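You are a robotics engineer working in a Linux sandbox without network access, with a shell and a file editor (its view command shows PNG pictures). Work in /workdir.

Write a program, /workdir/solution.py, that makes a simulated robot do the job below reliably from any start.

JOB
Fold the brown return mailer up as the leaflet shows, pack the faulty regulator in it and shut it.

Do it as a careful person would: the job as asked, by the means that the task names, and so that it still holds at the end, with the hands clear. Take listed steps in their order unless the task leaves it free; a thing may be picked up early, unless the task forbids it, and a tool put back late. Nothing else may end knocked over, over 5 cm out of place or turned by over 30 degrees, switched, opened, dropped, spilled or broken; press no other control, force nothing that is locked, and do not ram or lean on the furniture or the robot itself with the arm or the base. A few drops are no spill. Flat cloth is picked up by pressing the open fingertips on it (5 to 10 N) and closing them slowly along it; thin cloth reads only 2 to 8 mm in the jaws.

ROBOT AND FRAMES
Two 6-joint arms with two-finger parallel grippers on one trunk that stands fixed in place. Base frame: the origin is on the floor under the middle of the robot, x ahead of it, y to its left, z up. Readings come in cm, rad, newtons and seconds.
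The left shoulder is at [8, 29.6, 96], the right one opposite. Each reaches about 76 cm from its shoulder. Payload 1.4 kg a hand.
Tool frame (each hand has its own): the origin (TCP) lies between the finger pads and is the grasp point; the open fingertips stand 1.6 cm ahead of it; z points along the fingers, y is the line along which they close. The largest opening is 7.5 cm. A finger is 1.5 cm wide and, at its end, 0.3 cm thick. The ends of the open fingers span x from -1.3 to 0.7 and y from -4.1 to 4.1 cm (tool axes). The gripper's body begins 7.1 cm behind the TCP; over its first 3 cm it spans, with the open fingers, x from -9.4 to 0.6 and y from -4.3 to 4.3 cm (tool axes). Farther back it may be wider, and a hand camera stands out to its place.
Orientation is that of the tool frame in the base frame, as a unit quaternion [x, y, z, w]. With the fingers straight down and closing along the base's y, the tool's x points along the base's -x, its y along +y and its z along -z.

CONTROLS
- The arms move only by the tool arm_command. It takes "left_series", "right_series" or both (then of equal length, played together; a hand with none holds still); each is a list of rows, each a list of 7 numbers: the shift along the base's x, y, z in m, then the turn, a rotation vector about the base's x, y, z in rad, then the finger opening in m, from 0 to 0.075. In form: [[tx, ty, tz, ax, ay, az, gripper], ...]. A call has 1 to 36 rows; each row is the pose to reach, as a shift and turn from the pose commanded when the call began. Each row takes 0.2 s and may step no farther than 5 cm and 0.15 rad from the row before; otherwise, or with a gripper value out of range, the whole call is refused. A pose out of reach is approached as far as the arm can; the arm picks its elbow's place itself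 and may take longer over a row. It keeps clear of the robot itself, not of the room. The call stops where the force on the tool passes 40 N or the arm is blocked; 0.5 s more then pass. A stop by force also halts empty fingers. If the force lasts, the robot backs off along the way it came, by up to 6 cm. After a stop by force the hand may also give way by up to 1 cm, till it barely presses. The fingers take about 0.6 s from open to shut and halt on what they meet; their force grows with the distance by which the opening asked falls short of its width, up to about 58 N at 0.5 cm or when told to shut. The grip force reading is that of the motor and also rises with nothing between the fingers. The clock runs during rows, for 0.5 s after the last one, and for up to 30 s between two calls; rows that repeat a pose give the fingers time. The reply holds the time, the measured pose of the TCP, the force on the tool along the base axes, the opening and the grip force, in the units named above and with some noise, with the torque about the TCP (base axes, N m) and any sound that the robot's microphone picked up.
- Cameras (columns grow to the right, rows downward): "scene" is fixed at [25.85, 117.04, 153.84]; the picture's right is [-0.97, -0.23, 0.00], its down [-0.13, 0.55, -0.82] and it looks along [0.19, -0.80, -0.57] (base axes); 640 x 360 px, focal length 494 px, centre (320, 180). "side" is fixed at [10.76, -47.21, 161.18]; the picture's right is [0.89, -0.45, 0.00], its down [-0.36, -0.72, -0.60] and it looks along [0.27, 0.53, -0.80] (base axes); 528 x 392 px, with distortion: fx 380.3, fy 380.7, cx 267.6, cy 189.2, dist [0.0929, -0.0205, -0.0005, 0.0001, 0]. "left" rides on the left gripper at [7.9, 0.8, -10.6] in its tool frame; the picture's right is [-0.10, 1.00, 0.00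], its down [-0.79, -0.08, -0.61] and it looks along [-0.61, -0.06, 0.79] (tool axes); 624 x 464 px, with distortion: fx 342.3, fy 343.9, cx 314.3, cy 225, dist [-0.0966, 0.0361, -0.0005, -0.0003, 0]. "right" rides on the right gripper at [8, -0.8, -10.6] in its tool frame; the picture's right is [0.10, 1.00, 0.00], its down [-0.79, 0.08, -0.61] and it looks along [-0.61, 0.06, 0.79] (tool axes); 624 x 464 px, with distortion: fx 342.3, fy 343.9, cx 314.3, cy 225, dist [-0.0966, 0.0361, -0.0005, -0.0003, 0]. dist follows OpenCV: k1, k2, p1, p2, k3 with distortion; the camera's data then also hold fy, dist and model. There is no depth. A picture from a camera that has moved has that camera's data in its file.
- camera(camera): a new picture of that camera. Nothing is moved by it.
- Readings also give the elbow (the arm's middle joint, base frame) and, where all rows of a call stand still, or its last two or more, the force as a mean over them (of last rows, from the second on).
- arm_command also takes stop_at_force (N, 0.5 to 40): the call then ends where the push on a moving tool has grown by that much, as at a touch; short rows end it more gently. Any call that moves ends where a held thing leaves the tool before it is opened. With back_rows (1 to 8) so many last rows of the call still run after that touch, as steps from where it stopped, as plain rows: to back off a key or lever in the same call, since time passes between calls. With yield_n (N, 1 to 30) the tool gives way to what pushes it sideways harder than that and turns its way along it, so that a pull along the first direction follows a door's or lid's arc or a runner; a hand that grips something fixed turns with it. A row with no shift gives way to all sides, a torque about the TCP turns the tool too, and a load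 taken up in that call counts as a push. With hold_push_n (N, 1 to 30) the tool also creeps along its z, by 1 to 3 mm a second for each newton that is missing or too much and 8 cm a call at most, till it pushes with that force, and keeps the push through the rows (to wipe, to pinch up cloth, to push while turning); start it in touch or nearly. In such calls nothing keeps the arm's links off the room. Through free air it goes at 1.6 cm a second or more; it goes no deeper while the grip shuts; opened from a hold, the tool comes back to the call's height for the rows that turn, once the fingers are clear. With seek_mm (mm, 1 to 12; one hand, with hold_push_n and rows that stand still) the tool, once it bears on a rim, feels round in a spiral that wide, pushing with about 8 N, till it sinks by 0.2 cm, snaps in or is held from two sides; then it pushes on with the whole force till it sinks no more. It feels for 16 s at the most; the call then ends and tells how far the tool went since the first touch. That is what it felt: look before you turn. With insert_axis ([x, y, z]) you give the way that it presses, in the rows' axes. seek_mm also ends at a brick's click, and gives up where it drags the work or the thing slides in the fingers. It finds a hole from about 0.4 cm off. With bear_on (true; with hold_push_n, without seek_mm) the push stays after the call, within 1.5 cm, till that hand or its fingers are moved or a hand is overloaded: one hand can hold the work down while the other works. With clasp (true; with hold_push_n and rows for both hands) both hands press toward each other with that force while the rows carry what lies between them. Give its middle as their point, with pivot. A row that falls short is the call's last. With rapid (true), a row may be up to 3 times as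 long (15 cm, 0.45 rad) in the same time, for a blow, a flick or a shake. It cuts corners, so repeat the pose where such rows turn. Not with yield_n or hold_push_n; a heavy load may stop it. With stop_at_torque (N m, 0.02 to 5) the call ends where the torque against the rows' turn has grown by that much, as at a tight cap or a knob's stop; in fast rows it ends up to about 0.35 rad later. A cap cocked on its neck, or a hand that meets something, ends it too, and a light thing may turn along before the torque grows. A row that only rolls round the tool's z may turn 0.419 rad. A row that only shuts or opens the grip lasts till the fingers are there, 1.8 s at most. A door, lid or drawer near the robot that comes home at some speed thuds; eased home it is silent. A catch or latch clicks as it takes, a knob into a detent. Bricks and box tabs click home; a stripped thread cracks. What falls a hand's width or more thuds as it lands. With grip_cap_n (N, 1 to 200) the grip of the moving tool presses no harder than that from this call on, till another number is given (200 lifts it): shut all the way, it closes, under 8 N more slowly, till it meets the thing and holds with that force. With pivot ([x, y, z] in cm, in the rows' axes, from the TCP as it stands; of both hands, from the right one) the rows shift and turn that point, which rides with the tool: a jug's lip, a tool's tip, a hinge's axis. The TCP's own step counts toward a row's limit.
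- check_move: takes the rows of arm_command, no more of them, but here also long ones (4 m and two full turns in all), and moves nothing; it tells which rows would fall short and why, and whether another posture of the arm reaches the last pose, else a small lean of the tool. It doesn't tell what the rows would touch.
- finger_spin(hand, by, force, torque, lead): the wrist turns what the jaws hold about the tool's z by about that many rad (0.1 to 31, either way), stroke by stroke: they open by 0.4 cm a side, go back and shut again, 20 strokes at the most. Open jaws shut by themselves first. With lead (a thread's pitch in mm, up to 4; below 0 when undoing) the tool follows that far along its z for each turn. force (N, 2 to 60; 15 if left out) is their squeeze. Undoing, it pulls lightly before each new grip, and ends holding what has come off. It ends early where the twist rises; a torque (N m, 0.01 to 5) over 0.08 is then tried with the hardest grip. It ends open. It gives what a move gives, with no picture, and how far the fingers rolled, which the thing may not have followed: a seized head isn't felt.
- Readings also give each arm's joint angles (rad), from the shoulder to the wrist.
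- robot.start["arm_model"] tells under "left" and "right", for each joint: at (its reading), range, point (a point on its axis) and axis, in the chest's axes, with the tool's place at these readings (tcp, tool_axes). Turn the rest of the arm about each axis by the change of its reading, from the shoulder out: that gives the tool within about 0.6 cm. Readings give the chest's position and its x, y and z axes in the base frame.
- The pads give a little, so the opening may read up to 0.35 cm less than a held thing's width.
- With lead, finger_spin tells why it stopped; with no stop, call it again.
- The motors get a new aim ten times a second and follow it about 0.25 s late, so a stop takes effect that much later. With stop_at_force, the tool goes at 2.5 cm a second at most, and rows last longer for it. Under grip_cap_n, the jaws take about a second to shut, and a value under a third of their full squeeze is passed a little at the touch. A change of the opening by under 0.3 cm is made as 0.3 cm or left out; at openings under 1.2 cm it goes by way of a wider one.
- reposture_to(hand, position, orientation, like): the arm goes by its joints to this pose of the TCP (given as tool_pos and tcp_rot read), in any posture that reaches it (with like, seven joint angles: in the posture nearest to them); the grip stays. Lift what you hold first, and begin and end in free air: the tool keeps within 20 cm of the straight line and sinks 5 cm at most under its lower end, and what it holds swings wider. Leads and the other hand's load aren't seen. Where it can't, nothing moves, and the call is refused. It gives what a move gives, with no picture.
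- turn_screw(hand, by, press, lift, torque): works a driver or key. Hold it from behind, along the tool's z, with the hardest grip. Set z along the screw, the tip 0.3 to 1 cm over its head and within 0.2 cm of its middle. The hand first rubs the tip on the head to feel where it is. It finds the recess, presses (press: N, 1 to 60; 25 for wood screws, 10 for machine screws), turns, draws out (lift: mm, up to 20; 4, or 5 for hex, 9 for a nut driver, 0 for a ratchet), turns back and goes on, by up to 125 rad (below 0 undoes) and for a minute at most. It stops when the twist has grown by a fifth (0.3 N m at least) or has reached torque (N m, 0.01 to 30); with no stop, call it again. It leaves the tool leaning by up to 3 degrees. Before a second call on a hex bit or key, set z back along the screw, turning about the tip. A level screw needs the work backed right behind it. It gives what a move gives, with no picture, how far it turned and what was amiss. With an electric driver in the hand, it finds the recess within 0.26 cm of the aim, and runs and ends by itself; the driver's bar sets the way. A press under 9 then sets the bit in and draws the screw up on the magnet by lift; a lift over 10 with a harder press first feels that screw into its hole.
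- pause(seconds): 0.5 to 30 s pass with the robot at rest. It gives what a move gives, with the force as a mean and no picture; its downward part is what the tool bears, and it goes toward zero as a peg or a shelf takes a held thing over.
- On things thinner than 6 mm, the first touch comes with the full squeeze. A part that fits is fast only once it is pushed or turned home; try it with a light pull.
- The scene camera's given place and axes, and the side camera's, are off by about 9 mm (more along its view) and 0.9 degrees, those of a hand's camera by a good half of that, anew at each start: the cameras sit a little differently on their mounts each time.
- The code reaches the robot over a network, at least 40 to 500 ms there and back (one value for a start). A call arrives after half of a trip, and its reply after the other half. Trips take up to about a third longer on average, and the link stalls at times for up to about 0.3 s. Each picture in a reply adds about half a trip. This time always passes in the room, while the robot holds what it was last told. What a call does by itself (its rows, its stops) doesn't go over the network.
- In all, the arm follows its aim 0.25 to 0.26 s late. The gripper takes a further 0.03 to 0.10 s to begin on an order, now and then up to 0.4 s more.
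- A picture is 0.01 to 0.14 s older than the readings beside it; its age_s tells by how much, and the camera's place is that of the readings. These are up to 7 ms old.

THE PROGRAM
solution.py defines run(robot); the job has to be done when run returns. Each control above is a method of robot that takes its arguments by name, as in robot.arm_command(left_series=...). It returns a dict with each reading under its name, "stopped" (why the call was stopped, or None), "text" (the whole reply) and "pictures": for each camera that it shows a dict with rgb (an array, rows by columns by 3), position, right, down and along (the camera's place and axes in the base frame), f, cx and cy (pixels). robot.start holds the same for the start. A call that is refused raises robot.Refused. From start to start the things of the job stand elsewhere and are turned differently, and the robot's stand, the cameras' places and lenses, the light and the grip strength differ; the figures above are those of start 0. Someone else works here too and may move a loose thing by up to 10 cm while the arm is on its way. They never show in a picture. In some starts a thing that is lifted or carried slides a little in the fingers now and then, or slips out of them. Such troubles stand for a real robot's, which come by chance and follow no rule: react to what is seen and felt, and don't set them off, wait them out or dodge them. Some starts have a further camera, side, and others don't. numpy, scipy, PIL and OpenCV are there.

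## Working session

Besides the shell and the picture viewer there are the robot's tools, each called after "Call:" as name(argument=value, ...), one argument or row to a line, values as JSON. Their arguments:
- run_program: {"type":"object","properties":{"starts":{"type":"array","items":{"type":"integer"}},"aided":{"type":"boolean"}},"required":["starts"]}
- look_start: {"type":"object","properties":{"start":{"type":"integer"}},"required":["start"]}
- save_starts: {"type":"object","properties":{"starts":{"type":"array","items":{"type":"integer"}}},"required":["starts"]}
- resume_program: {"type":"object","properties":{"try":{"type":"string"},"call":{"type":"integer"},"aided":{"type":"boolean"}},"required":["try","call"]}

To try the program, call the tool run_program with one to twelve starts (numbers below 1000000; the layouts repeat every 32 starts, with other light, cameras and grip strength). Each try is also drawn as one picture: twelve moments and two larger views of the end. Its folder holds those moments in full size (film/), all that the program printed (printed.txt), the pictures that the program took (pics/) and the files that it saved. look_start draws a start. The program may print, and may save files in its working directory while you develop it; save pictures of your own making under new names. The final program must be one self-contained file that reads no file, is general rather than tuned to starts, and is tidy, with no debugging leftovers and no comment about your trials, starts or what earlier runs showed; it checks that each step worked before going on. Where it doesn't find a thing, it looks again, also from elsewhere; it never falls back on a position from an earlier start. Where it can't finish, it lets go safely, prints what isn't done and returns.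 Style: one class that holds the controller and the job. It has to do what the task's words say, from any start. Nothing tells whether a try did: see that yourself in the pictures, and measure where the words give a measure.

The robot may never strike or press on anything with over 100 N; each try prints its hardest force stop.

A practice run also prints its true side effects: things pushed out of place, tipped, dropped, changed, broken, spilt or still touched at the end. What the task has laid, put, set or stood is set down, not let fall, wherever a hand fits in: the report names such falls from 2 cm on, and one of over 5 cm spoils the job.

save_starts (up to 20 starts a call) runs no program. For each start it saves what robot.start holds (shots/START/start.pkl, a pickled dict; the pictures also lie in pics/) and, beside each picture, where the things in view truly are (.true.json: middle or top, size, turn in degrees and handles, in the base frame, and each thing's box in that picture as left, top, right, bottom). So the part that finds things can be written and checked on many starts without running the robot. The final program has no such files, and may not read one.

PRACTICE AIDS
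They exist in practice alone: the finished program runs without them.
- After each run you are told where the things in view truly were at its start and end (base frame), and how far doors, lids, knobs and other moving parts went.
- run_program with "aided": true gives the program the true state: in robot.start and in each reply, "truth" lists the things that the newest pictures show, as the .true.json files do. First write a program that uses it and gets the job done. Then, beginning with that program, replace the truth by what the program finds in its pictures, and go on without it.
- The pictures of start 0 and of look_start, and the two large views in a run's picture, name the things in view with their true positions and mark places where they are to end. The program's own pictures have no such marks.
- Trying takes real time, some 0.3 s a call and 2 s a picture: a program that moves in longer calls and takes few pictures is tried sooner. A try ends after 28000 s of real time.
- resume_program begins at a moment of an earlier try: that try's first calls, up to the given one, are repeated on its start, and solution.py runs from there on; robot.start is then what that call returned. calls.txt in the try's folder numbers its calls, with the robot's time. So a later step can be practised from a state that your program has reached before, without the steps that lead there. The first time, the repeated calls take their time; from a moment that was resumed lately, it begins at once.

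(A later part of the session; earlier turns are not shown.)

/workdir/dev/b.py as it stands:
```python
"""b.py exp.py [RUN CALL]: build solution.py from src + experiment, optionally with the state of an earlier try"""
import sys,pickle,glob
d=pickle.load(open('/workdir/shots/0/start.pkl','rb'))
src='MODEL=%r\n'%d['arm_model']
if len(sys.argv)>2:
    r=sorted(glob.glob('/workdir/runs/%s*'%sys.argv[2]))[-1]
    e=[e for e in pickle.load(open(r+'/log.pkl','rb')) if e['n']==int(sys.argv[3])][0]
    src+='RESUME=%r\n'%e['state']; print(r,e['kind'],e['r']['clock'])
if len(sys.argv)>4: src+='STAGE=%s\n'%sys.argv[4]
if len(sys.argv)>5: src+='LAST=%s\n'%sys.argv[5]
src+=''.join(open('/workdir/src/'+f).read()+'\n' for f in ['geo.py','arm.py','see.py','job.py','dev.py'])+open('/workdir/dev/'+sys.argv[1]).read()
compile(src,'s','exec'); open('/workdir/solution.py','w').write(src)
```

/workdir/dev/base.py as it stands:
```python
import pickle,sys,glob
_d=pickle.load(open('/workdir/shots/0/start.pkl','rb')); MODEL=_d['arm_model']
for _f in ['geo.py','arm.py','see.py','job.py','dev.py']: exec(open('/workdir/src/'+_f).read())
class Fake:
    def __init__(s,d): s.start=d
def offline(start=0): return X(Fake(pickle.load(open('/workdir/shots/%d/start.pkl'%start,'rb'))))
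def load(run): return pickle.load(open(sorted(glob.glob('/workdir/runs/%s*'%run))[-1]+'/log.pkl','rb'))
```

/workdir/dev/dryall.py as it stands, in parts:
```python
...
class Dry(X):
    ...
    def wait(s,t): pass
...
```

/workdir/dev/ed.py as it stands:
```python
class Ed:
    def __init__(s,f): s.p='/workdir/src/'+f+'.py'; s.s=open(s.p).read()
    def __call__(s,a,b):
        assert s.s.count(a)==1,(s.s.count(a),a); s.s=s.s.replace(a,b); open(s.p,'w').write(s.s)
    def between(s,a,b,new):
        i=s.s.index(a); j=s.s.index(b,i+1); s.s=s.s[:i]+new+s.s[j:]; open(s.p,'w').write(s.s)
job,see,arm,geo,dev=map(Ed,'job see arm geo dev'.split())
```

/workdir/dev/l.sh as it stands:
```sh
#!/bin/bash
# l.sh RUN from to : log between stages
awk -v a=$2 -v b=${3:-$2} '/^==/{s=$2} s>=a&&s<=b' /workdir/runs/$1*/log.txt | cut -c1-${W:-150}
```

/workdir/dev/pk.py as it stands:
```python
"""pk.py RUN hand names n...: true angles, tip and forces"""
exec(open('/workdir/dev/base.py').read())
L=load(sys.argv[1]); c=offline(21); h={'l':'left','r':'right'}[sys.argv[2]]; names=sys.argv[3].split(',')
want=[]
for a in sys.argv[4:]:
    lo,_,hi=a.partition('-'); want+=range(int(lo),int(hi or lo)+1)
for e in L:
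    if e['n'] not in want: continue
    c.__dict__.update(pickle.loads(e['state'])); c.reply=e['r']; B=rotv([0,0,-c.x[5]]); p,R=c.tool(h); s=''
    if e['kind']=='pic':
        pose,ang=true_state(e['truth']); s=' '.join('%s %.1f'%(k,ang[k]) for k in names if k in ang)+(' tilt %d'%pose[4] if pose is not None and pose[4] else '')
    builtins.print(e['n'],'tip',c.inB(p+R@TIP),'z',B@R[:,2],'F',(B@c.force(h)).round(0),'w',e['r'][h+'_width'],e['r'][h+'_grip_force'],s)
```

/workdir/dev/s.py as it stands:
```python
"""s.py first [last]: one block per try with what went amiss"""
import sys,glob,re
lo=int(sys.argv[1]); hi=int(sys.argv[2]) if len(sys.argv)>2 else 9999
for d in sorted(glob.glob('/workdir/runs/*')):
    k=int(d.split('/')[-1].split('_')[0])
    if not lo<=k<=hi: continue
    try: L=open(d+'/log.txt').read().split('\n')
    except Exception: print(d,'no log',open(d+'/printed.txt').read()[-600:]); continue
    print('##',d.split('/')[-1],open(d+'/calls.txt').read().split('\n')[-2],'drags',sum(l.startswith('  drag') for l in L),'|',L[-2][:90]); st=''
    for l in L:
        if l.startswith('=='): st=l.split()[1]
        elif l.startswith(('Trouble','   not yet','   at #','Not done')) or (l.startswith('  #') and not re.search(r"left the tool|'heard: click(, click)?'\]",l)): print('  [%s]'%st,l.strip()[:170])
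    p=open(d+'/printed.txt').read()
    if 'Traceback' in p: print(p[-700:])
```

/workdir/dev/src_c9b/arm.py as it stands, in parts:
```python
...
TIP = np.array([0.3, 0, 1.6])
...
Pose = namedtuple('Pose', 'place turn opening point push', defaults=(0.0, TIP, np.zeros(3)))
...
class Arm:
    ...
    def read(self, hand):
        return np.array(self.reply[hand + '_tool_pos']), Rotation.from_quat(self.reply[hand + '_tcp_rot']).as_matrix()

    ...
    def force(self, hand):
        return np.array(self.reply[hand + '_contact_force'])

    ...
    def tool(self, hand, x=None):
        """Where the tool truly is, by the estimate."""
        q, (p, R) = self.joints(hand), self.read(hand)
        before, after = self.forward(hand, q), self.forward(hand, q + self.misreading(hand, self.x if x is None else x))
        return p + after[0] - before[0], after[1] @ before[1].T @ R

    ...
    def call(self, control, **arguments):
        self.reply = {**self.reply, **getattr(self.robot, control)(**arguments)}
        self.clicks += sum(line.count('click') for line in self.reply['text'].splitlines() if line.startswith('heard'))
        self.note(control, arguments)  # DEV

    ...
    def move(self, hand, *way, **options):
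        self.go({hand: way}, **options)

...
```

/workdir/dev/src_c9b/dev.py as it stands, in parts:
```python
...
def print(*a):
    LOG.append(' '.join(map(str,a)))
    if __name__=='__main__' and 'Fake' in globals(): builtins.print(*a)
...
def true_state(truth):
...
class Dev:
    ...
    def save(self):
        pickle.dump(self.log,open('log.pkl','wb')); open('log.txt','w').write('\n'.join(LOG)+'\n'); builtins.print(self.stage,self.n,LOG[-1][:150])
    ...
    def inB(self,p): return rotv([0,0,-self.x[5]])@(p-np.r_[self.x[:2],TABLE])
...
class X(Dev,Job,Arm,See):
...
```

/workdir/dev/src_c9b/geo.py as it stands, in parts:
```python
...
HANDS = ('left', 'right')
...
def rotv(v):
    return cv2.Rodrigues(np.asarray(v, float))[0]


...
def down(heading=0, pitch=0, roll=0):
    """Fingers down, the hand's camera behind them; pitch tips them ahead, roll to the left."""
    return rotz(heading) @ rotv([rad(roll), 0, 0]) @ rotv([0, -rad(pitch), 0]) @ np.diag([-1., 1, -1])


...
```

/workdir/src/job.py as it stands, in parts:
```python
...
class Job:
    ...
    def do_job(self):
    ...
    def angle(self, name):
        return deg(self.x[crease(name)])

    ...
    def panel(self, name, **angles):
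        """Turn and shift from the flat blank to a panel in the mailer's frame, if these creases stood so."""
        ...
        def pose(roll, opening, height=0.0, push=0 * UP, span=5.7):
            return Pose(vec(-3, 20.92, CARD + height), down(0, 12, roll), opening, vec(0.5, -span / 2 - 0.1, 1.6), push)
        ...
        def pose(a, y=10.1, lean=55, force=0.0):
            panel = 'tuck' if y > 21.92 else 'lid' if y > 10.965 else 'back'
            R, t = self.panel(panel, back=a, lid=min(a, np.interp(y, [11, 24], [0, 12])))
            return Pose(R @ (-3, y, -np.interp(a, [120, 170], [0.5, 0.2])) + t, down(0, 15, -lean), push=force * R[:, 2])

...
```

```bash
cd /workdir; python3 dev/s.py 67
```

```text
## 067_start0 348 889.8 s arm_command drags 1 | The regulator is packed and the mailer is shut.
  [10] not yet folding the crease "backearL" [-20]
  [10] Trouble while folding the crease "backearL": the mailer is not as expected
  [10] at #148 <lambda>>fold_ear>look
  [13] Trouble while packing the regulator: stopped in row 14 (right hand): the held thing left the tool; the commanded pose is now the measured one
  [13] at #248 pack>move>go
  [13] #267 ['the right forearm leant on something, up to 4 N']
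  [13] #268 ['the right forearm leant on something, up to 4 N']
## 067_start2 144 330.6 s arm_command drags 4 | Not done: folding the crease "front", and all that comes after it.
  [5] not yet folding the crease "back" [72]
  [5] Trouble while folding the crease "back": the mailer is not as expected
  [5] at #105 <lambda>>fold_back_wall>approach>look
  [5] Trouble while folding the crease "back": the mailer is not as expected
  [5] at #111 <lambda>>fold_back_wall>approach>look
  [6] Trouble while folding the crease "front": the fingers did not take the card
  [6] at #118 <lambda>>raise_front_wall>hold_tuck>check_pinch
  [6] Trouble while folding the crease "front": the fingers did not take the card
  [6] at #126 <lambda>>raise_front_wall>hold_tuck>check_pinch
  [6] Trouble while folding the crease "front": the fingers did not take the card
  [6] at #134 <lambda>>raise_front_wall>hold_tuck>check_pinch
  [6] Trouble while folding the crease "front": the fingers did not take the card
  [6] at #142 <lambda>>raise_front_wall>hold_tuck>check_pinch
  [6] Not done: folding the crease "front", and all that comes after it.
## 067_start4 294 827.2 s arm_command drags 1 | The regulator is packed and the mailer is shut.
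  [13] #212 ['the right forearm leant on something, up to 6 N']
  [16] not yet folding the crease "wingR" [84]
## 067_start6 334 909.2 s arm_command drags 3 | The regulator is packed and the mailer is shut.
  [13] #254 ['the right forearm leant on something, up to 8 N']
  [13] #255 ['the right forearm leant on something, up to 7 N']
## 067_start8 315 833.4 s arm_command drags 2 | The regulator is packed and the mailer is shut.
  [4] not yet folding the crease "tuck" [6]
  [13] #235 ['the right forearm leant on something, up to 4 N']
## 067_start9 367 942.1 s arm_command drags 4 | The regulator is packed and the mailer is shut.
  [14] not yet folding the crease "tuck" [12]
  [14] Trouble while folding the crease "tuck": the fingers did not take the card
  [14] at #284 <lambda>>fold_tuck>check_pinch
```

```bash
cd /workdir; dev/l.sh 067_start2 3 6 | head -70
```

```text
== 3 measuring the arms against the blank 63
#65 l (42.0 15.2 -0) err(0.5 -0.9 -0.7)  |  1169/10 98%266 s1 f0.61
#67 l (42.3 15.2 0) err(0.8 -0.9 -0.4)  |  1540/9 96%191 s5 f0.48
#69 l (42.4 15.3 -0) err(0.9 -0.8 -0.6)  |  1537/8 97%228 s3 f0.45
#71 l (42.4 15.2 -0) err(0.9 -0.9 -0.6)  |  1556/13 97%207 s1 f0.46
#74 r (42.4 15.3 -0) err(0.9 -0.8 -0.6)  |  1030/11 97%330 s3 f0.70
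#76 r (42.5 15.3 -0) err(1.0 -0.8 -0.6)  |  1508/14 96%325 s4 f0.58
#78 r (42.4 15.3 -1) err(0.9 -0.8 -1.1)  |  1551/22 95%288 s11 f0.38
#80 r (42.4 15.3 -1) err(0.9 -0.8 -1.1)  |  1588/17 95%306 s2 f0.56
== 4 folding the crease "tuck" 81
  goal [41.5  15.    0.05] [41.58 14.   -1.46] edge 24.5
#83 l (42.6 15.4 -1) err(1.1 -0.7 -1.6)  |  1474/32 97%133 s4 
#87 peek l  tuck 51 F [-1.22  6.58 13.2 ] w 4.28
#89 l (42.7 15.2 -1) err(1.1 -0.4 -1.3) tuck 24 | tuck=22 1278/7 95%83 s1 
== 5 folding the crease "back" 89
  goal [41.5  15.    0.05] [41.58 14.   -1.46] edge 24.5
#91 l (42.7 14.7 -1) err(1.1 -0.9 -1.2)  |  476/5 81%178 s7 
#93 r (42.5 14.8 -1) err(0.9 -0.8 -1.3)  |  670/7 93%184 s1 
#98 peek l  back 40 lid 141 wingL -12 wingR -12 F [-1.03 -5.01  7.3 ] w 0.0
#103 l (42.7 15.1 -1) err(1.0 -1.0 -1.3) back 9 lid 85 wingL -0 wingR -0 | back!(9)=72 lid!(85)=3 tuck=19 backearL!(0)=-30 backearR!(0)=-30 619/11 83%
   not yet folding the crease "back" [72]
#105 l (42.7 15.1 -1) err(1.0 -1.0 -1.3)  | back!(9)=72 lid!(85)=3 backearL!(0)=-30 backearR!(0)=-30 399/216 11%147 s5 f0.11
Trouble while folding the crease "back": the mailer is not as expected
   at #105 <lambda>>fold_back_wall>approach>look
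#108 l (42.5 15.4 -1) err(0.8 -0.7 -1.2)  | back!(9)=72 lid!(85)=2 tuck!(25)=19 backearL!(0)=-30 backearR!(0)=-30 682/12 81%245 s1 f0.53
#111 l (42.5 15.4 -1) err(0.8 -0.7 -1.2)  | back!(9)=72 lid!(85)=2 tuck!(25)=19 backearL!(0)=-30 backearR!(0)=-30 396/206 11%147 s2 f0.09
Trouble while folding the crease "back": the mailer is not as expected
   at #111 <lambda>>fold_back_wall>approach>look
#114 l (42.4 15.5 -1) err(0.7 -0.6 -1.1)  | back!(9)=72 lid!(85)=2 tuck!(25)=18 backearL!(0)=-31 backearR!(0)=-30 683/16 77%252 s0 f0.54
== 6 folding the crease "front" 115
#117 l (42.8 15.6 -1) err(1.1 -0.5 -1.4)  | back!(9)=71 lid!(85)=2 tuck!(25)=19 backearL!(0)=-31 backearR!(0)=-30 522/24 61%238 s3 
   pinch 0.0
Trouble while folding the crease "front": the fingers did not take the card
   at #118 <lambda>>raise_front_wall>hold_tuck>check_pinch
#122 l (42.5 15.5 -1) err(0.8 -0.6 -1.1)  | front=-1 back!(9)=72 lid!(85)=2 tuck!(25)=19 backearL!(0)=-31 backearR!(0)=-30 687/23 76%260 s2 f0.51
#125 l (42.9 15.5 -1) err(1.2 -0.6 -1.5)  | back!(9)=70 lid!(85)=2 tuck!(25)=19 backearL!(0)=-31 backearR!(0)=-30 518/25 59%238 s4 
   pinch 0.0
Trouble while folding the crease "front": the fingers did not take the card
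   at #126 <lambda>>raise_front_wall>hold_tuck>check_pinch
#130 l (42.5 15.4 -1) err(0.8 -0.7 -1.1)  | front=-1 back!(9)=71 lid!(85)=2 tuck!(25)=19 backearL!(0)=-32 backearR!(0)=-30 680/16 78%253 s3 f0.52
#133 l (42.8 15.6 -1) err(1.1 -0.5 -1.4)  | back!(9)=71 lid!(85)=2 tuck!(25)=18 backearL!(0)=-31 backearR!(0)=-30 524/23 60%239 s2 
   pinch 0.0
Trouble while folding the crease "front": the fingers did not take the card
   at #134 <lambda>>raise_front_wall>hold_tuck>check_pinch
#138 l (42.4 15.5 -1) err(0.7 -0.6 -1.1)  | front=-1 back!(9)=72 lid!(85)=2 tuck!(25)=18 backearL!(0)=-31 backearR!(0)=-30 682/18 77%253 s2 f0.51
#141 l (42.8 15.6 -1) err(1.1 -0.5 -1.4)  | back!(9)=71 lid!(85)=2 tuck!(25)=18 backearL!(0)=-31 backearR!(0)=-30 516/20 61%238 s3 
   pinch 0.0
Trouble while folding the crease "front": the fingers did not take the card
   at #142 <lambda>>raise_front_wall>hold_tuck>check_pinch
Not done: folding the crease "front", and all that comes after it.
```

```bash
cd /workdir; for r in runs/06[5-7]_*; do echo $r; dev/l.sh $(basename $r) 5 5 | grep -A1 peek | cut -c1-140; done; python3 dev/pk.py 067_start2 l back,lid,tuck 91-103; python3 dev/pk.py 067_start2 r back,lid,tuck 93-100;  cat dev/mont.py
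```

```text
runs/065_start21
runs/066_start1
#131 peek l  back 151 lid -8 tuck 14 backearL -48 backearR -48 F [-1.08  3.2  11.6 ] w 0.0
#136 l (44.8 15.2 -7) err(0.4 0.2 0.4) back 90 lid -0 backearL -25 backearR -25 | back=90 lid=1 tuck=13 backearL=-30 backearR=-26 420/2 94%2
--
#88 peek l  back 152 lid -10 tuck 17 backearL -51 backearR -51 F [-0.42  3.9  10.3 ] w 0.0
#93 l (40.9 14.7 -0) err(1.0 0.2 -0.3) back 91 lid -0 backearL -28 backearR -28 | back=90 lid=2 tuck=16 backearL=-30 backearR=-29 409/6 95%3
runs/066_start10
#88 peek l  back 152 lid -10 tuck 17 backearL -51 backearR -51 F [-0.42  3.9  10.3 ] w 0.0
#93 l (40.9 14.7 -0) err(1.0 0.2 -0.3) back 91 lid -0 backearL -28 backearR -28 | back=90 lid=2 tuck=16 backearL=-30 backearR=-29 409/6 95%3
runs/066_start3
#108 peek l  back 149 lid -6 tuck 19 backearL -39 backearR -39 F [-0.66  4.27 11.8 ] w 0.0
#113 l (44.5 15.6 -3) err(-0.1 1.3 2.2) back 89 lid -0 backearL -20 backearR -20 | back=88 lid=1 tuck=18 backearL!(-20)=-30 backearR=-20 496
runs/066_start5
#78 peek l  back 153 lid -10 tuck 12 backearL -54 backearR -54 F [-0.62  3.66 10.5 ] w 0.0
#83 l (43.6 14.5 4) err(0.8 0.7 0.7) back 92 lid -0 backearL -29 backearR -29 | back=91 lid=2 tuck=12 backearL=-30 backearR=-31 543/17 95%31
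runs/067_start0
#68 peek l  back 151 lid -8 tuck 19 backearL -44 backearR -44 F [-0.47  4.94 12.4 ] w 0.0
#73 l (43.3 15.5 4) err(-1.0 1.6 2.8) back 90 lid -0 backearL -23 backearR -23 | back=89 lid=1 tuck=18 backearL!(-23)=-30 backearR=-24 545/4
runs/067_start2
#98 peek l  back 40 lid 141 wingL -12 wingR -12 F [-1.03 -5.01  7.3 ] w 0.0
#103 l (42.7 15.1 -1) err(1.0 -1.0 -1.3) back 9 lid 85 wingL -0 wingR -0 | back!(9)=72 lid!(85)=3 tuck=19 backearL!(0)=-30 backearR!(0)=-30 
runs/067_start4
#68 peek l  back 153 lid -10 tuck 12 backearL -53 backearR -53 F [ 0.35  4.59 11.8 ] w 0.0
#73 l (40.6 15.7 2) err(1.0 -0.8 -0.8) back 92 lid -0 backearL -29 backearR -29 | back=91 lid=1 tuck=11 backearL=-30 backearR=-30 514/4 95%3
runs/067_start6
#88 peek l  back 152 lid -8 tuck 13 backearL -49 backearR -49 F [-0.8  4.3 11.7] w 0.0
#93 l (40.1 15.4 0) err(-0.3 1.2 2.4) back 91 lid 0 backearL -26 backearR -26 | back=89 lid=3 tuck=11 backearL=-30 backearR=-26 526/10 95%30
runs/067_start8
#86 peek l  back 153 lid -11 tuck 19 backearL -52 backearR -52 F [-0.35  4.69 11.1 ] w 0.0
#91 l (50.6 14.3 8) err(0.8 -0.7 -1.7) back 92 lid -0 tuck 22 backearL -28 backearR -28 | back=91 lid=1 tuck=19 backearL=-30 backearR=-29 55
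runs/067_start9
#106 peek l  back 152 lid -8 tuck 10 backearL -50 backearR -50 F [-0.14  4.1  10.9 ] w 0.0
#111 l (44.1 16.0 1) err(-0.1 0.4 -0.2) back 91 lid -0 backearL -27 backearR -27 | back=90 lid=3 tuck=9 backearL=-30 backearR=-27 547/4 95%3
91 tip [-3.09 29.87  4.85] z [ 0.26 -0.68 -0.69] F [-4. -4.  2.] w 0.0 39.6 back 0.0 lid -0.0 tuck 24.1
92 tip [-3.08 29.88  4.85] z [ 0.25 -0.68 -0.69] F [-3. -3.  1.] w 0.0 39.1 
93 tip [-2.97 29.77  4.84] z [ 0.25 -0.68 -0.69] F [-3. -3.  1.] w 0.0 39.1 back 0.0 lid -0.0 tuck 24.1
94 tip [-2.96 29.76  4.84] z [ 0.25 -0.68 -0.69] F [-2. -2.  2.] w 0.0 39.6 
95 tip [-2.96 29.76  4.83] z [ 0.25 -0.68 -0.69] F [-3. -2.  1.] w 0.0 39.4 
96 tip [-3.23 -0.56  3.44] z [ 0.24 -0.59 -0.77] F [ 2. -5.  8.] w 0.0 38.9 
97 tip [-3.25 -0.41  3.31] z [ 0.24 -0.58 -0.78] F [-1. -5.  7.] w 0.0 39.2 
98 tip [-3.25 -0.41  3.31] z [ 0.24 -0.58 -0.78] F [-1. -5.  7.] w 0.0 39.2 back 39.6 lid 141.2 tuck 25.2
99 tip [-2.96 13.85  6.18] z [ 0.27 -0.79 -0.55] F [-4. -3.  2.] w 0.0 39.0 
100 tip [-2.93 13.87  6.21] z [ 0.27 -0.79 -0.55] F [-2. -2.  1.] w 0.0 39.6 
101 tip [-2.92 13.87  6.2 ] z [ 0.27 -0.79 -0.55] F [-1. -2.  0.] w 0.0 39.5 
102 tip [-7.46  5.34 24.14] z [ 0.24 -0.09 -0.97] F [-0.  0. -2.] w 7.5 0.1 
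103 tip [-7.69  4.97 24.19] z [ 0.24 -0.08 -0.97] F [-0.  0. -2.] w 7.5 0.1 back 9.0 lid 84.7 tuck 24.9
93 tip [ -3.22 -10.2    4.77] z [ 0.35  0.77 -0.54] F [-2. -2. -0.] w 0.0 39.1 back 0.0 lid -0.0 tuck 24.1
94 tip [-1.24 -4.79  0.99] z [ 0.34  0.77 -0.53] F [-3. -3.  3.] w 0.0 39.5 
95 tip [-1.24 -4.37 -0.14] z [ 0.34  0.77 -0.54] F [ 2. -1. 14.] w 0.0 39.4 
96 tip [-1.24 -4.37 -0.14] z [ 0.35  0.77 -0.54] F [ 2. -2. 14.] w 0.0 39.3 
97 tip [-1.25 -4.31 -0.16] z [ 0.35  0.77 -0.54] F [ 0. -0. 14.] w 0.0 39.3 
98 tip [-1.25 -4.31 -0.16] z [ 0.35  0.77 -0.54] F [ 0. -0. 14.] w 0.0 39.3 back 39.6 lid 141.2 tuck 25.2
99 tip [-1.26 -4.31 -0.15] z [ 0.34  0.77 -0.54] F [ 1. -1. 14.] w 0.0 39.1 
100 tip [-3.79 -9.72  4.98] z [ 0.34  0.76 -0.55] F [ 3.  3. -4.] w 2.0 0.1 
import sys,glob,os,pickle
from PIL import Image, ImageDraw
# usage: mont.py run cols width n1 n2 a-b ...   (call numbers of pictures; none = all)
run=sys.argv[1]; cols=int(sys.argv[2]); W=int(sys.argv[3])
d=sorted(glob.glob(f'/workdir/runs/{run}*'))[-1]
L=[e for e in pickle.load(open(d+'/log.pkl','rb')) if e['kind']=='pic']
if len(sys.argv)>4:
    want=[]
    for a in sys.argv[4:]:
        if '-' in a: lo,hi=map(int,a.split('-')); want+=range(lo,hi+1)
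        else: want.append(int(a))
    L=[e for e in L if e['n'] in want]
Hh=int(W*464/624)
im=Image.new('RGB',(W*cols,Hh*((len(L)+cols-1)//cols)))
for i,e in enumerate(L):
    a=Image.fromarray(e['pic']['rgb']); k=min(W/a.width,Hh/a.height); a=a.resize((int(a.width*k),int(a.height*k)),Image.LANCZOS)
    ImageDraw.Draw(a).text((4,4),'%d %s %s'%(e['n'],e['cam'],e['tag']),fill='yellow',stroke_width=1,stroke_fill='black'); im.paste(a,(i%cols*W,i//cols*Hh))
im.save('/workdir/dev/m.png'); print(len(L),im.size)
```

```bash
cd /workdir; cat > dev/split.py <<'E'
def run(robot):
    c=X(robot); move=c.move
    def split(hand,*way,**o):
        import sys
        if len(way)<8 or sys._getframe(1).f_code.co_name!=WHERE: return move(hand,*way,**o)
        for i in range(0,len(way),EVERY):
            move(hand,*way[i:i+EVERY],**o)
            c.call('camera',camera=CAM or hand); pose,ang=true_state(c.truth); p,R=c.tool(hand)
            print('#%d'%c.n,i,' '.join('%s %.0f'%(k,ang[k]) for k in NAMES if k in ang),'tilt',None if pose is None else pose[4],'tip',c.inB(p+R@TIP).round(1),'F',(rotv([0,0,-c.x[5]])@c.force(hand)).round(0),c.reply[hand+'_width'])
    c.move=split
    try: c.do_job()
    except SystemExit: pass
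    finally: c.save()
E
(cat dev/split.py; echo "WHERE,EVERY,CAM,NAMES='fold_back_wall',2,'scene',('back','lid','tuck')") > dev/x.py; python3 dev/b.py x.py 067_start2 89 5 5
```

```text
/workdir/runs/067_start2 pic 186.9
```

Call:
resume_program(
  try="067_start2",
  call=89,
  aided=true,
)

```text
start 2: the program crashed; ended at 192 s after 1 calls; force stops 0; side effects: none; picture: runs/068_start2/film.png
truly, at the start (base frame, cm): brown return mailer middle [40.7, 15.7, 74.1], turned -67.0 degrees; faulty regulator middle [46.0, -15.9, 76.0], turned 87.0 degrees; brown return mailer inside top [41.1, 15.8, 74.3], turned -67.0 degrees; brown return mailer left front ear middle [28.7, 22.9, 74.1], turned to -0.0 degrees (shut 90.0, open 0.0); brown return mailer left outer wall middle [36.0, 26.7, 74.1], turned to -0.0 degrees (shut 90.0, open 0.0); brown return mailer front wall middle [33.1, 12.4, 74.1], turned to 0.0 degrees (shut 90.0, open 0.0); brown return mailer left wall top middle [34.8, 29.4, 74.1], turned to 0.0 degrees (shut 90.0, open 0.0); brown return mailer left inner wall middle [33.6, 32.1, 74.1], turned to 0.0 degrees (shut 90.0, open 0.0); brown return mailer left back ear middle [43.7, 29.4, 74.1], turned to 0.0 degrees (shut 90.0, open 0.0); brown return mailer back wall middle [48.4, 18.9, 74.1], turned to -0.0 degrees (shut 90.0, open 0.0); brown return mailer right front ear middle [37.8, 1.9, 74.1], turned to -0.0 degrees (shut 90.0, open 0.0); brown return mailer right outer wall middle [45.5, 4.6, 74.1], turned to -0.0 degrees (shut 90.0, open 0.0); brown return mailer left lid wing middle [51.9, 31.5, 74.1], turned to 0.0 degrees (shut 90.0, open 0.0); brown return mailer lid middle [55.8, 22.2, 74.1], turned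 to -0.0 degrees (shut 90.0, open 0.0); brown return mailer right wall top middle [46.7, 1.9, 74.1], turned to 0.0 degrees (shut 90.0, open 0.0); brown return mailer right back ear middle [52.8, 8.4, 74.1], turned to 0.0 degrees (shut 90.0, open 0.0)
truly, at the end (base frame, cm): brown return mailer middle [41.6, 15.6, 74.2], turned 1.0 degrees; faulty regulator middle [46.0, -15.9, 76.0], turned 87.0 degrees; brown return mailer inside top [41.6, 16.0, 74.3], turned 1.0 degrees; brown return mailer tuck flap middle [41.4, 39.6, 75.1], turned to 24.1 degrees (shut 90.0, open 0.0); brown return mailer lid middle [41.4, 32.1, 74.2], turned to -0.0 degrees (shut 90.0, open 0.0); brown return mailer left lid wing middle [31.3, 32.1, 74.2], turned to 0.4 degrees (shut 90.0, open 0.0); brown return mailer right lid wing middle [51.5, 32.3, 74.2], turned to 0.3 degrees (shut 90.0, open 0.0); brown return mailer back wall middle [41.5, 23.9, 74.2], turned to 0.0 degrees (shut 90.0, open 0.0); brown return mailer left back ear middle [30.0, 23.7, 74.2], turned to 0.2 degrees (shut 90.0, open 0.0); brown return mailer right back ear middle [53.0, 23.9, 74.2], turned to 0.2 degrees (shut 90.0, open 0.0); brown return mailer left outer wall middle [29.6, 15.5, 74.2], turned to 0.0 degrees (shut 90.0, open 0.0); brown return mailer left wall top middle [26.6, 15.5, 74.2], turned to 0.1 degrees (shut 90.0, open 0.0); brown return mailer right outer wall middle [53.6, 15.7, 74.2], turned to 0.0 degrees (shut 90.0, open 0.0); brown return mailer left inner wall middle [23.7, 15.5, 74.2], turned to 0.0 degrees (shut 90.0, open 0.0); brown return mailer right wall top middle [56.6, 15.8, 74.2], turned to 0.0 degrees (shut 90.0, open 0.0); brown return mailer right inner wall middle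 [59.5, 15.8, 74.2], turned to 0.0 degrees (shut 90.0, open 0.0)
truly, parts that move: brown return mailer left front ear turns from 90 (shut) to 0 (open) degrees: -0 at the start, -0 to 0.2 on the way, -0 at the end; brown return mailer left outer wall turns from 90 (shut) to 0 (open) degrees: -0 at the start, -0 to 0.1 on the way, 0 at the end; brown return mailer front wall turns from 90 (shut) to 0 (open) degrees: 0 at the start, -0.1 to 0 on the way, -0 at the end; brown return mailer left wall top turns from 90 (shut) to 0 (open) degrees: 0 at the start, 0 to 0.1 on the way, 0.1 at the end; brown return mailer left inner wall turns from 90 (shut) to 0 (open) degrees: 0 at the start, 0 to 0 on the way, 0 at the end; brown return mailer left back ear turns from 90 (shut) to 0 (open) degrees: 0 at the start, 0 to 0.2 on the way, 0.2 at the end; brown return mailer back wall turns from 90 (shut) to 0 (open) degrees: -0 at the start, -0 to -0 on the way, 0 at the end; brown return mailer right front ear turns from 90 (shut) to 0 (open) degrees: -0 at the start, -0.1 to 0.3 on the way, 0.3 at the end
(f'folding the crease "{name}"', lambda: work(*arguments),
    ~~~~~~~~~~~~^^^^^^^^^^^^^^^^^^^^^^^^^^^^^^^^^^^^^^^^^^^^^^^^^^^^^^^^^^
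                 lambda: self.angle(name) >= np.interp(self.attempt, [0, ATTEMPTS - 1], [wanted, least]), [name])
                 ^^^^^^^^^^^^^^^^^^^^^^^^^^^^^^^^^^^^^^^^^^^^^^^^^^^^^^^^^^^^^^^^^^^^^^^^^^^^^^^^^^^^^^^^^^^^^^^^
  File "solution.py", line 1712, in achieve
    Job.achieve(self,task,work,done,creases)
    ~~~~~~~~~~~^^^^^^^^^^^^^^^^^^^^^^^^^^^^^
  File "solution.py", line 913, in achieve
    work()
    ~~~~^^
  File "solution.py", line 925, in <lambda>
    self.achieve(f'folding the crease "{name}"', lambda: work(*arguments),
                                                         ~~~~^^^^^^^^^^^^
  File "solution.py", line 1225, in fold_back_wall
    self.approach(worker, poses, 'back')
    ~~~~~~~~~~~~~^^^^^^^^^^^^^^^^^^^^^^^
  File "solution.py", line 1050, in approach
    self.travel(hand, self.plan(hand, self.placed(make()), moving, pinch)[0], **options)
    ~~~~~~~~~~~^^^^^^^^^^^^^^^^^^^^^^^^^^^^^^^^^^^^^^^^^^^^^^^^^^^^^^^^^^^^^^^^^^^^^^^^^
  File "solution.py", line 481, in travel
    self.move(hand, *way, step=4.5, turn=0.14, **options)
    ~~~~~~~~~^^^^^^^^^^^^^^^^^^^^^^^^^^^^^^^^^^^^^^^^^^^^
  File "solution.py", line 1721, in split
    if len(way)<8 or sys._getframe(1).f_code.co_name!=WHERE: return move(hand,*way,**o)
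                                                                    ~~~~^^^^^^^^^^^^^^^
  File "solution.py", line 458, in move
    self.go({hand: way}, **options)
    ~~~~~~~^^^^^^^^^^^^^^^^^^^^^^^^
  File "solution.py", line 439, in go
    self.call('arm_command', **call, **options)
    ~~~~~~~~~^^^^^^^^^^^^^^^^^^^^^^^^^^^^^^^^^^
  File "solution.py", line 413, in call
    self.note(control, arguments)  # DEV
    ~~~~~~~~~^^^^^^^^^^^^^^^^^^^^
  File "solution.py", line 1682, in note
    self.log.append(dict(kind='pic' if kw else 'move',n=self.n,state=self.state(),stack=st[2:8],r={k:v for k,v in r.items() if k not in('pictures','arm_model')},**kw))
                                                                     ~~~~~~~~~~^^
  File "solution.py", line 1672, in state
    def state(self): return pickle.dumps({k:v for k,v in self.__dict__.items() if k not in('log','robot','reply','arm','truth')})
                            ~~~~~~~~~~~~^^^^^^^^^^^^^^^^^^^^^^^^^^^^^^^^^^^^^^^^^^^^^^^^^^^^^^^^^^^^^^^^^^^^^^^^^^^^^^^^^^^^^^^^^
AttributeError: Can't get local object 'run.<locals>.split'
```

```bash
cd /workdir; dev/l.sh 068 5 5 | head -32
```

```text
== 5 folding the crease "back" 89
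  goal [41.5  15.    0.05] [41.58 14.   -1.46] edge 24.5
```

```bash
cd /workdir; sed -i 's/    c.move=split/    X.move=lambda s,*a,**o: split(*a,**o)/' dev/split.py; (cat dev/split.py; echo "WHERE,EVERY,CAM,NAMES='fold_back_wall',2,'scene',('back','lid','tuck')") > dev/x.py; python3 dev/b.py x.py 067_start2 89 5 5
```

```text
/workdir/runs/067_start2 pic 186.9
```

Call:
resume_program(
  try="067_start2",
  call=89,
  aided=true,
)

```text
start 2: the program ran to its end; ended at 287 s after 33 calls; force stops 0; side effects: none; picture: runs/069_start2/film.png
truly, at the start (base frame, cm): brown return mailer middle [40.7, 15.7, 74.1], turned -67.0 degrees; faulty regulator middle [46.0, -15.9, 76.0], turned 87.0 degrees; brown return mailer inside top [41.1, 15.8, 74.3], turned -67.0 degrees; brown return mailer left front ear middle [28.7, 22.9, 74.1], turned to -0.0 degrees (shut 90.0, open 0.0); brown return mailer left outer wall middle [36.0, 26.7, 74.1], turned to -0.0 degrees (shut 90.0, open 0.0); brown return mailer front wall middle [33.1, 12.4, 74.1], turned to 0.0 degrees (shut 90.0, open 0.0); brown return mailer left wall top middle [34.8, 29.4, 74.1], turned to 0.0 degrees (shut 90.0, open 0.0); brown return mailer left inner wall middle [33.6, 32.1, 74.1], turned to 0.0 degrees (shut 90.0, open 0.0); brown return mailer left back ear middle [43.7, 29.4, 74.1], turned to 0.0 degrees (shut 90.0, open 0.0); brown return mailer back wall middle [48.4, 18.9, 74.1], turned to -0.0 degrees (shut 90.0, open 0.0); brown return mailer right front ear middle [37.8, 1.9, 74.1], turned to -0.0 degrees (shut 90.0, open 0.0); brown return mailer right outer wall middle [45.5, 4.6, 74.1], turned to -0.0 degrees (shut 90.0, open 0.0); brown return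 mailer left lid wing middle [51.9, 31.5, 74.1], turned to 0.0 degrees (shut 90.0, open 0.0); brown return mailer lid middle [55.8, 22.2, 74.1], turned to -0.0 degrees (shut 90.0, open 0.0); brown return mailer right wall top middle [46.7, 1.9, 74.1], turned to 0.0 degrees (shut 90.0, open 0.0); brown return mailer right back ear middle [52.8, 8.4, 74.1], turned to 0.0 degrees (shut 90.0, open 0.0)
truly, at the end (base frame, cm): brown return mailer middle [39.8, 11.5, 74.1], turned 0.0 degrees; faulty regulator middle [46.0, -15.9, 76.0], turned 87.0 degrees; brown return mailer inside top [39.8, 11.9, 74.3], turned 0.0 degrees; brown return mailer tuck flap middle [39.8, 21.0, 88.1], turned to 25.1 degrees (shut 90.0, open 0.0); brown return mailer left lid wing middle [29.6, 22.2, 80.7], turned to -0.2 degrees (shut 90.0, open 0.0); brown return mailer lid middle [39.8, 22.2, 80.5], turned to 81.9 degrees (shut 90.0, open 0.0); brown return mailer left back ear middle [28.3, 19.6, 74.6], turned to 0.1 degrees (shut 90.0, open 0.0); brown return mailer right lid wing middle [49.9, 22.2, 80.7], turned to -0.2 degrees (shut 90.0, open 0.0); brown return mailer back wall middle [39.8, 19.8, 74.6], turned to 9.8 degrees (shut 90.0, open 0.0); regulator tray middle [46.0, -16.3, 74.7], turned 87.0 degrees; brown return mailer right back ear middle [51.2, 19.7, 74.6], turned to 0.2 degrees (shut 90.0, open 0.0); brown return mailer left outer wall middle [27.8, 11.5, 74.2], turned to 0.0 degrees (shut 90.0, open 0.0); brown return mailer left wall top middle [24.8, 11.5, 74.2], turned to -0.1 degrees (shut 90.0, open 0.0); brown return mailer left inner wall middle [21.8, 11.5, 74.1], turned to -0.1 degrees (shut 90.0, open 0.0)
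truly, parts that move: brown return mailer left front ear turns from 90 (shut) to 0 (open) degrees: -0 at the start, -0 to 1.1 on the way, 1.1 at the end; brown return mailer left outer wall turns from 90 (shut) to 0 (open) degrees: -0 at the start, -0 to 0.8 on the way, 0 at the end; brown return mailer front wall turns from 90 (shut) to 0 (open) degrees: 0 at the start, 0 to 1.4 on the way, 1.1 at the end; brown return mailer left wall top turns from 90 (shut) to 0 (open) degrees: 0 at the start, -0.1 to 0.1 on the way, -0.1 at the end; brown return mailer left inner wall turns from 90 (shut) to 0 (open) degrees: 0 at the start, -0.1 to 0 on the way, -0.1 at the end; brown return mailer left back ear turns from 90 (shut) to 0 (open) degrees: 0 at the start, 0 to 0.2 on the way, 0.1 at the end; brown return mailer back wall turns from 90 (shut) to 0 (open) degrees: -0 at the start, -0 to 40.1 on the way, 9.8 at the end; brown return mailer right front ear turns from 90 (shut) to 0 (open) degrees: -0 at the start, -0 to 0.6 on the way, 0.6 at the end
5 122 Not done: folding the crease "back", and all that comes after it.
```

```bash
cd /workdir; dev/l.sh 069 5 5 | head -32
```

```text
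== 5 folding the crease "back" 89
  goal [41.5  15.    0.05] [41.58 14.   -1.46] edge 24.5
#91 l (42.7 14.7 -1) err(1.1 -0.9 -1.1)  |  475/2 81%178 s6 
#93 r (42.5 14.8 -1) err(0.9 -0.8 -1.4)  |  672/5 93%185 s1 
#98 peek l  back 40 lid 141 wingL -12 wingR -12 F [ 1.47 -4.78  6.4 ] w 0.0
#103 l (42.5 14.8 -1) err(2.7 3.3 -0.8) back 10 lid 82 wingL -0 wingR -0 | back!(10)=89 lid!(82)=0 tuck=24 backearL!(0)=-30 backearR!(0)=-30 508/172 1
Trouble while folding the crease "back": the mailer is not as expected
   at #103 <lambda>>fold_back_wall>overview
#106 l (40.3 11.3 -1) err(0.5 -0.2 -0.6)  | back!(10)=-12 lid!(82)=0 backearL!(0)=-30 666/318 56%264 s41 f0.30
  goal [41.5  15.    0.05] [41.58 14.   -1.46] edge 24.5
#109 l (40.3 11.3 -1) err(0.5 -0.2 -0.6)  | back!(10)=-12 lid!(82)=0 backearL!(0)=-30 137/547 15%259 s6 f0.07
Trouble while folding the crease "back": the mailer is not as expected
   at #109 <lambda>>fold_back_wall>approach>look
#112 l (40.4 11.0 -1) err(0.6 -0.5 -1.1)  | back!(10)=-29 lid!(82)=0 backearL!(0)=-31 676/223 69%276 s1 f0.33
  goal [41.5  15.    0.05] [41.58 14.   -1.46] edge 24.5
#115 l (40.4 11.0 -1) err(0.6 -0.5 -1.1)  | back!(10)=-29 lid!(82)=0 backearL!(0)=-31 148/664 15%212 s9 f0.06
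Trouble while folding the crease "back": the mailer is not as expected
   at #115 <lambda>>fold_back_wall>approach>look
#118 l (40.4 11.2 -1) err(0.6 -0.3 -0.9)  | back!(10)=-44 lid!(82)=-0 backearL!(0)=-32 672/153 69%276 s1 f0.35
  goal [41.5  15.    0.05] [41.58 14.   -1.46] edge 24.5
#121 l (40.4 11.2 -1) err(0.6 -0.3 -0.9)  | back!(10)=-44 lid!(82)=-0 backearL!(0)=-32 252/557 9%224 s10 f0.10
Trouble while folding the crease "back": the mailer is not as expected
   at #121 <lambda>>fold_back_wall>approach>look
Not done: folding the crease "back", and all that comes after it.
```

```bash
cd /workdir; sed -i 's/sys._getframe(1)/sys._getframe(2)/' dev/split.py; (cat dev/split.py; echo "WHERE,EVERY,CAM,NAMES='fold_back_wall',2,'scene',('back','lid','tuck'); ATTEMPTS=1") > dev/x.py; python3 dev/b.py x.py 067_start2 89 5 5
```

```text
/workdir/runs/067_start2 pic 186.9
```

Call:
resume_program(
  try="067_start2",
  call=89,
  aided=true,
)

```text
start 2: the program ran to its end; ended at 261 s after 47 calls; force stops 0; side effects: none; picture: runs/070_start2/film.png
truly, at the start (base frame, cm): brown return mailer middle [40.7, 15.7, 74.1], turned -67.0 degrees; faulty regulator middle [46.0, -15.9, 76.0], turned 87.0 degrees; brown return mailer inside top [41.1, 15.8, 74.3], turned -67.0 degrees; brown return mailer left front ear middle [28.7, 22.9, 74.1], turned to -0.0 degrees (shut 90.0, open 0.0); brown return mailer left outer wall middle [36.0, 26.7, 74.1], turned to -0.0 degrees (shut 90.0, open 0.0); brown return mailer front wall middle [33.1, 12.4, 74.1], turned to 0.0 degrees (shut 90.0, open 0.0); brown return mailer left wall top middle [34.8, 29.4, 74.1], turned to 0.0 degrees (shut 90.0, open 0.0); brown return mailer left inner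 wall middle [33.6, 32.1, 74.1], turned to 0.0 degrees (shut 90.0, open 0.0); brown return mailer left back ear middle [43.7, 29.4, 74.1], turned to 0.0 degrees (shut 90.0, open 0.0); brown return mailer back wall middle [48.4, 18.9, 74.1], turned to -0.0 degrees (shut 90.0, open 0.0); brown return mailer right front ear middle [37.8, 1.9, 74.1], turned to -0.0 degrees (shut 90.0, open 0.0); brown return mailer right outer wall middle [45.5, 4.6, 74.1], turned to -0.0 degrees (shut 90.0, open 0.0); brown return mailer left lid wing middle [51.9, 31.5, 74.1], turned to 0.0 degrees (shut 90.0, open 0.0); brown return mailer lid middle [55.8, 22.2, 74.1], turned to -0.0 degrees (shut 90.0, open 0.0); brown return mailer right wall top middle [46.7, 1.9, 74.1], turned to 0.0 degrees (shut 90.0, open 0.0); brown return mailer right back ear middle [52.8, 8.4, 74.1], turned to 0.0 degrees (shut 90.0, open 0.0)
truly, at the end (base frame, cm): brown return mailer middle [41.7, 16.0, 74.1], turned 1.0 degrees; faulty regulator middle [46.0, -15.9, 76.0], turned 87.0 degrees; brown return mailer inside top [41.7, 16.4, 74.3], turned 1.0 degrees; brown return mailer tuck flap middle [41.6, 19.7, 92.5], turned to 19.0 degrees (shut 90.0, open 0.0); brown return mailer left lid wing middle [31.5, 20.7, 85.0], turned to 0.4 degrees (shut 90.0, open 0.0); brown return mailer lid middle [41.6, 20.9, 84.9], turned to -0.0 degrees (shut 90.0, open 0.0); brown return mailer right lid wing middle [51.7, 21.1, 85.0], turned to 0.3 degrees (shut 90.0, open 0.0); brown return mailer left back ear middle [30.6, 22.7, 76.8], turned to -34.5 degrees (shut 90.0, open 0.0); brown return mailer back wall middle [41.6, 21.5, 76.8], turned to 93.9 degrees (shut 90.0, open 0.0); brown return mailer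 left outer wall middle [29.7, 15.8, 74.2], turned to 0.1 degrees (shut 90.0, open 0.0); brown return mailer left wall top middle [26.7, 15.8, 74.2], turned to 0.1 degrees (shut 90.0, open 0.0); brown return mailer left inner wall middle [23.8, 15.7, 74.2], turned to -0.0 degrees (shut 90.0, open 0.0); brown return mailer left front ear middle [30.4, 7.7, 74.2], turned to 0.0 degrees (shut 90.0, open 0.0); brown return mailer right back ear middle [52.6, 23.1, 76.8], turned to -34.5 degrees (shut 90.0, open 0.0); brown return mailer front wall middle [41.8, 7.7, 74.2], turned to 1.3 degrees (shut 90.0, open 0.0); brown return mailer right outer wall middle [53.7, 16.2, 74.2], turned to 0.1 degrees (shut 90.0, open 0.0)
truly, parts that move: brown return mailer left front ear turns from 90 (shut) to 0 (open) degrees: -0 at the start, -0 to -0 on the way, 0 at the end; brown return mailer left outer wall turns from 90 (shut) to 0 (open) degrees: -0 at the start, -0 to 0.5 on the way, 0.1 at the end; brown return mailer front wall turns from 90 (shut) to 0 (open) degrees: 0 at the start, 0 to 4.1 on the way, 1.3 at the end; brown return mailer left wall top turns from 90 (shut) to 0 (open) degrees: 0 at the start, 0 to 0.1 on the way, 0.1 at the end; brown return mailer left inner wall turns from 90 (shut) to 0 (open) degrees: 0 at the start, 0 to 0 on the way, -0 at the end; brown return mailer left back ear turns from 90 (shut) to 0 (open) degrees: 0 at the start, -61.9 to 0.2 on the way, -34.5 at the end; brown return mailer back wall turns from 90 (shut) to 0 (open) degrees: -0 at the start, -0 to 155.6 on the way, 93.9 at the end; brown return mailer right front ear turns from 90 (shut) to 0 (open) degrees: -0 at the start, -0 to 0.3 on the way, 0.3 at the end
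5 136 #136 l (42.8 15.2 -1) err(1.1 -0.8 -1.9) back 94 lid -0 tuck 19 backearL -34 backearR -34 | back=92 lid=3 tuck=16 backearL=-30 backearR=-35 511/8 95%2
```

```bash
cd /workdir; dev/l.sh 070 5 5 | head -32
```

```text
== 5 folding the crease "back" 89
  goal [41.5  15.    0.05] [41.58 14.   -1.46] edge 24.5
#91 l (42.7 14.7 -1) err(1.1 -0.9 -1.1)  |  473/5 82%180 s7 
#93 r (42.5 14.8 -1) err(0.9 -0.8 -1.4)  |  672/9 91%186 s1 
#97 0 back 0 lid -0 tuck 24 tilt 0.0 tip [-3.1 26.1  0.3] F [ 4.  6. -1.] 0.0
#99 2 back 8 lid 9 tuck 34 tilt 1.0 tip [-3.  24.   6.4] F [ 3.  5. -2.] 0.0
#101 4 back 13 lid 13 tuck 34 tilt 3.0 tip [-2.9 22.5  9.4] F [ 4.  7. -2.] 0.0
#103 6 back 18 lid 16 tuck 34 tilt 4.0 tip [-2.9 20.4 11.7] F [ 4.  6. -0.] 0.0
#105 8 back 30 lid 17 tuck 33 tilt 4.0 tip [-2.9 17.9 13.8] F [ 3.  6. -0.] 0.0
#107 10 back 43 lid 17 tuck 31 tilt 2.0 tip [-2.9 15.2 15.5] F [5. 6. 1.] 0.0
#109 12 back 54 lid 17 tuck 29 tilt 3.0 tip [-2.9 12.2 16.7] F [ 2.  4. -0.] 0.0
#111 14 back 65 lid 17 tuck 26 tilt 2.0 tip [-2.9  9.7 16.2] F [-1.  2.  4.] 0.0
#113 16 back 76 lid 15 tuck 25 tilt 2.0 tip [-2.9  7.1 13.8] F [ 3.  4. -0.] 0.0
#115 18 back 87 lid 13 tuck 25 tilt 2.0 tip [-3.   5.4 11.3] F [0. 3. 2.] 0.0
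#117 20 back 100 lid 12 tuck 25 tilt 0.0 tip [-3.1  4.2  8.6] F [-1.  3.  4.] 0.0
#119 22 back 113 lid 9 tuck 25 tilt 0.0 tip [-3.2  3.5  6.3] F [0. 2. 5.] 0.0
#121 24 back 125 lid 7 tuck 25 tilt 0.0 tip [-3.2  3.   4.8] F [2. 2. 1.] 0.0
#123 26 back 134 lid 7 tuck 25 tilt 0.0 tip [-3.2  2.3  4.2] F [-0.  1.  2.] 0.0
#125 28 back 142 lid 4 tuck 22 tilt 0.0 tip [-3.3  1.7  3.7] F [2. 6. 9.] 0.0
#127 30 back 148 lid -3 tuck 15 tilt 0.0 tip [-3.3  1.3  3.1] F [-3.  8. 17.] 0.0
#129 32 back 154 lid -10 tuck 14 tilt 0.0 tip [-3.3  1.1  2.7] F [-1.  6. 16.] 0.0
#131 peek l  back 156 lid -12 tuck 12 backearL -62 backearR -62 F [-0.46  4.09 11.2 ] w 0.0
#136 l (42.8 15.2 -1) err(1.1 -0.8 -1.9) back 94 lid -0 tuck 19 backearL -34 backearR -34 | back=92 lid=3 tuck=16 backearL=-30 backearR=-35 511/8 95%2
```

```bash
cd /workdir; python3 - <<'E'
exec(open('/workdir/dev/ed.py').read())
job.between('''        """Get under the tuck, swing lid and wall up and over''','''            if rest < 15:
                edge''','''        """Lift the lid by its tuck, reach in under it to the wall, swing that over and keep it there while the crease sets."""
        worker, holder = HANDS

        def pose(a, radius=4.45, lean=55, force=0.0):
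            R, t = self.panel('back', back=a)
            return Pose(R @ (-3, 5.645 + radius, -np.interp(a, [120, 170], [0.5, 0.2])) + t, down(0, 15, -lean), push=force * R[:, 2])

        def poses():
            rest = self.angle('back')
            steps = [(9, 19.6, 45), (17, 19.3, 48), (25, 18.9, 53), (33, 18.3, 59), (39, 17.5, 63), (37, 14.3, 65), (34, 11, 65), (31, 8, 65)]
            steps += [(a, np.interp(a, [30, 70, 110], [8, 6.5, 4.45]), np.interp(a, [40, 70, 110, 150], [65, 58, 50, 30]),
                       np.interp(a, [30, 115, 150], [2, 5, 10])) for a in np.arange(36, 157, 5)]
            way = [pose(*step) for step in steps if step[0] > min(rest, 90) - 12]
''')
job("""        self.move(worker, *way[:-7])
        self.wait(25)""","""        self.move(worker, *way[:-7], step=1.5)
        self.wait(25)""")
E
cat dev/dryall.py | head -40; python3 dev/dryall.py 2 8 15 2>&1 | head -40
```

```text
"""offline dry run of the whole job with ideal physics: reach, clearance, strokes"""
exec(open('/workdir/dev/base.py').read())
import json,io,contextlib,time,os
class Refused(Exception): pass
Fake.Refused=Refused
class Dry(X):
    adrift=property(lambda s:set(),lambda s,v:None)
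    def note(s,*a,**k): pass
    def restate(s): pass
    def wait(s,t): pass
    def check_pinch(s,h): pass
    def insist(s,*a): pass
    def picture(s,h): return None
    def find_label(s,p): return s.regulator
    def calibrate(s,v): pass
    def look(s,h,**g):
        for k,v in g.items(): s.x[crease(k)]=rad(v)
    def overview(s,h,target=(0,2,5),**g):
        s.look(h,**g); s.look_from_afar(h,s.at(*target),32)
    def find_mailer(s,*g): 
        if s.tray is None: s.err=np.abs(change_of(s.x[STAND],s.true)*(1,1,57.3)); s.x[STAND]=s.true
    def find_regulator(s):
        if s.regulator is None: s.regulator=s.reg
        s.look_from_afar('right',vec(*s.regulator[:2],77),22,pitch=-8)
        s.obstacles['regulator']=vec(*s.regulator[:2]-4,TABLE),vec(*s.regulator[:2]+4,TABLE+3.8)
    def drag(s,c,**k):
        X.drag(s,c); s.strokes+=1; s.minroom=min(s.minroom,s.room(s.x[STAND],OUTLINE))
    def go(s,ways,**k):
        for h,w in ways.items():
            rows=s.rows(h,w,3,.13); p,R,g=rows[-1]; s.aim[h]=p,R; s.opening[h]=g
            q=s.inverse(h,p,R)[0]+s.x[OFFSET[h]]
            s.reply=dict(s.reply); s.reply[h+'_tool_pos']=p; s.reply[h+'_tcp_rot']=Rotation.from_matrix(R).as_quat(); s.reply[h+'_joint angles']=np.insert(q,2,0); s.reply[h+'_width']=5.08 if g==0 and sys._getframe(2).f_code.co_name=='pack' else g
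            s.clicks=2
    def plan(s,h,poses,moving=None,*a,**k):
        f=sys._getframe(1); f=f.f_back if f.f_code.co_name=='approach' else f
        try: return X.plan(s,h,poses,moving,*a,**k)
        finally:
            key=f.f_code.co_name+str(f.f_locals.get('name',f.f_locals.get('side','')))+h[0]
            s.worst[key]=s.planned
def dry(n):
2 err [1. 0. 1.] e22 A [38.5 15. ] B [ 42.    11.   -84.01] str 3 room 0.5 27s [] 
8 err [1. 2. 0.] e38 A [47.5 15. ] B [ 45.    11.   -87.91] str 2 room 7.6 21s [] 
15 err [1. 2. 0.] e32 A [43. 20.] B [ 41.17  16.   -82.92] str 5 room 6.1 20s [] 
```

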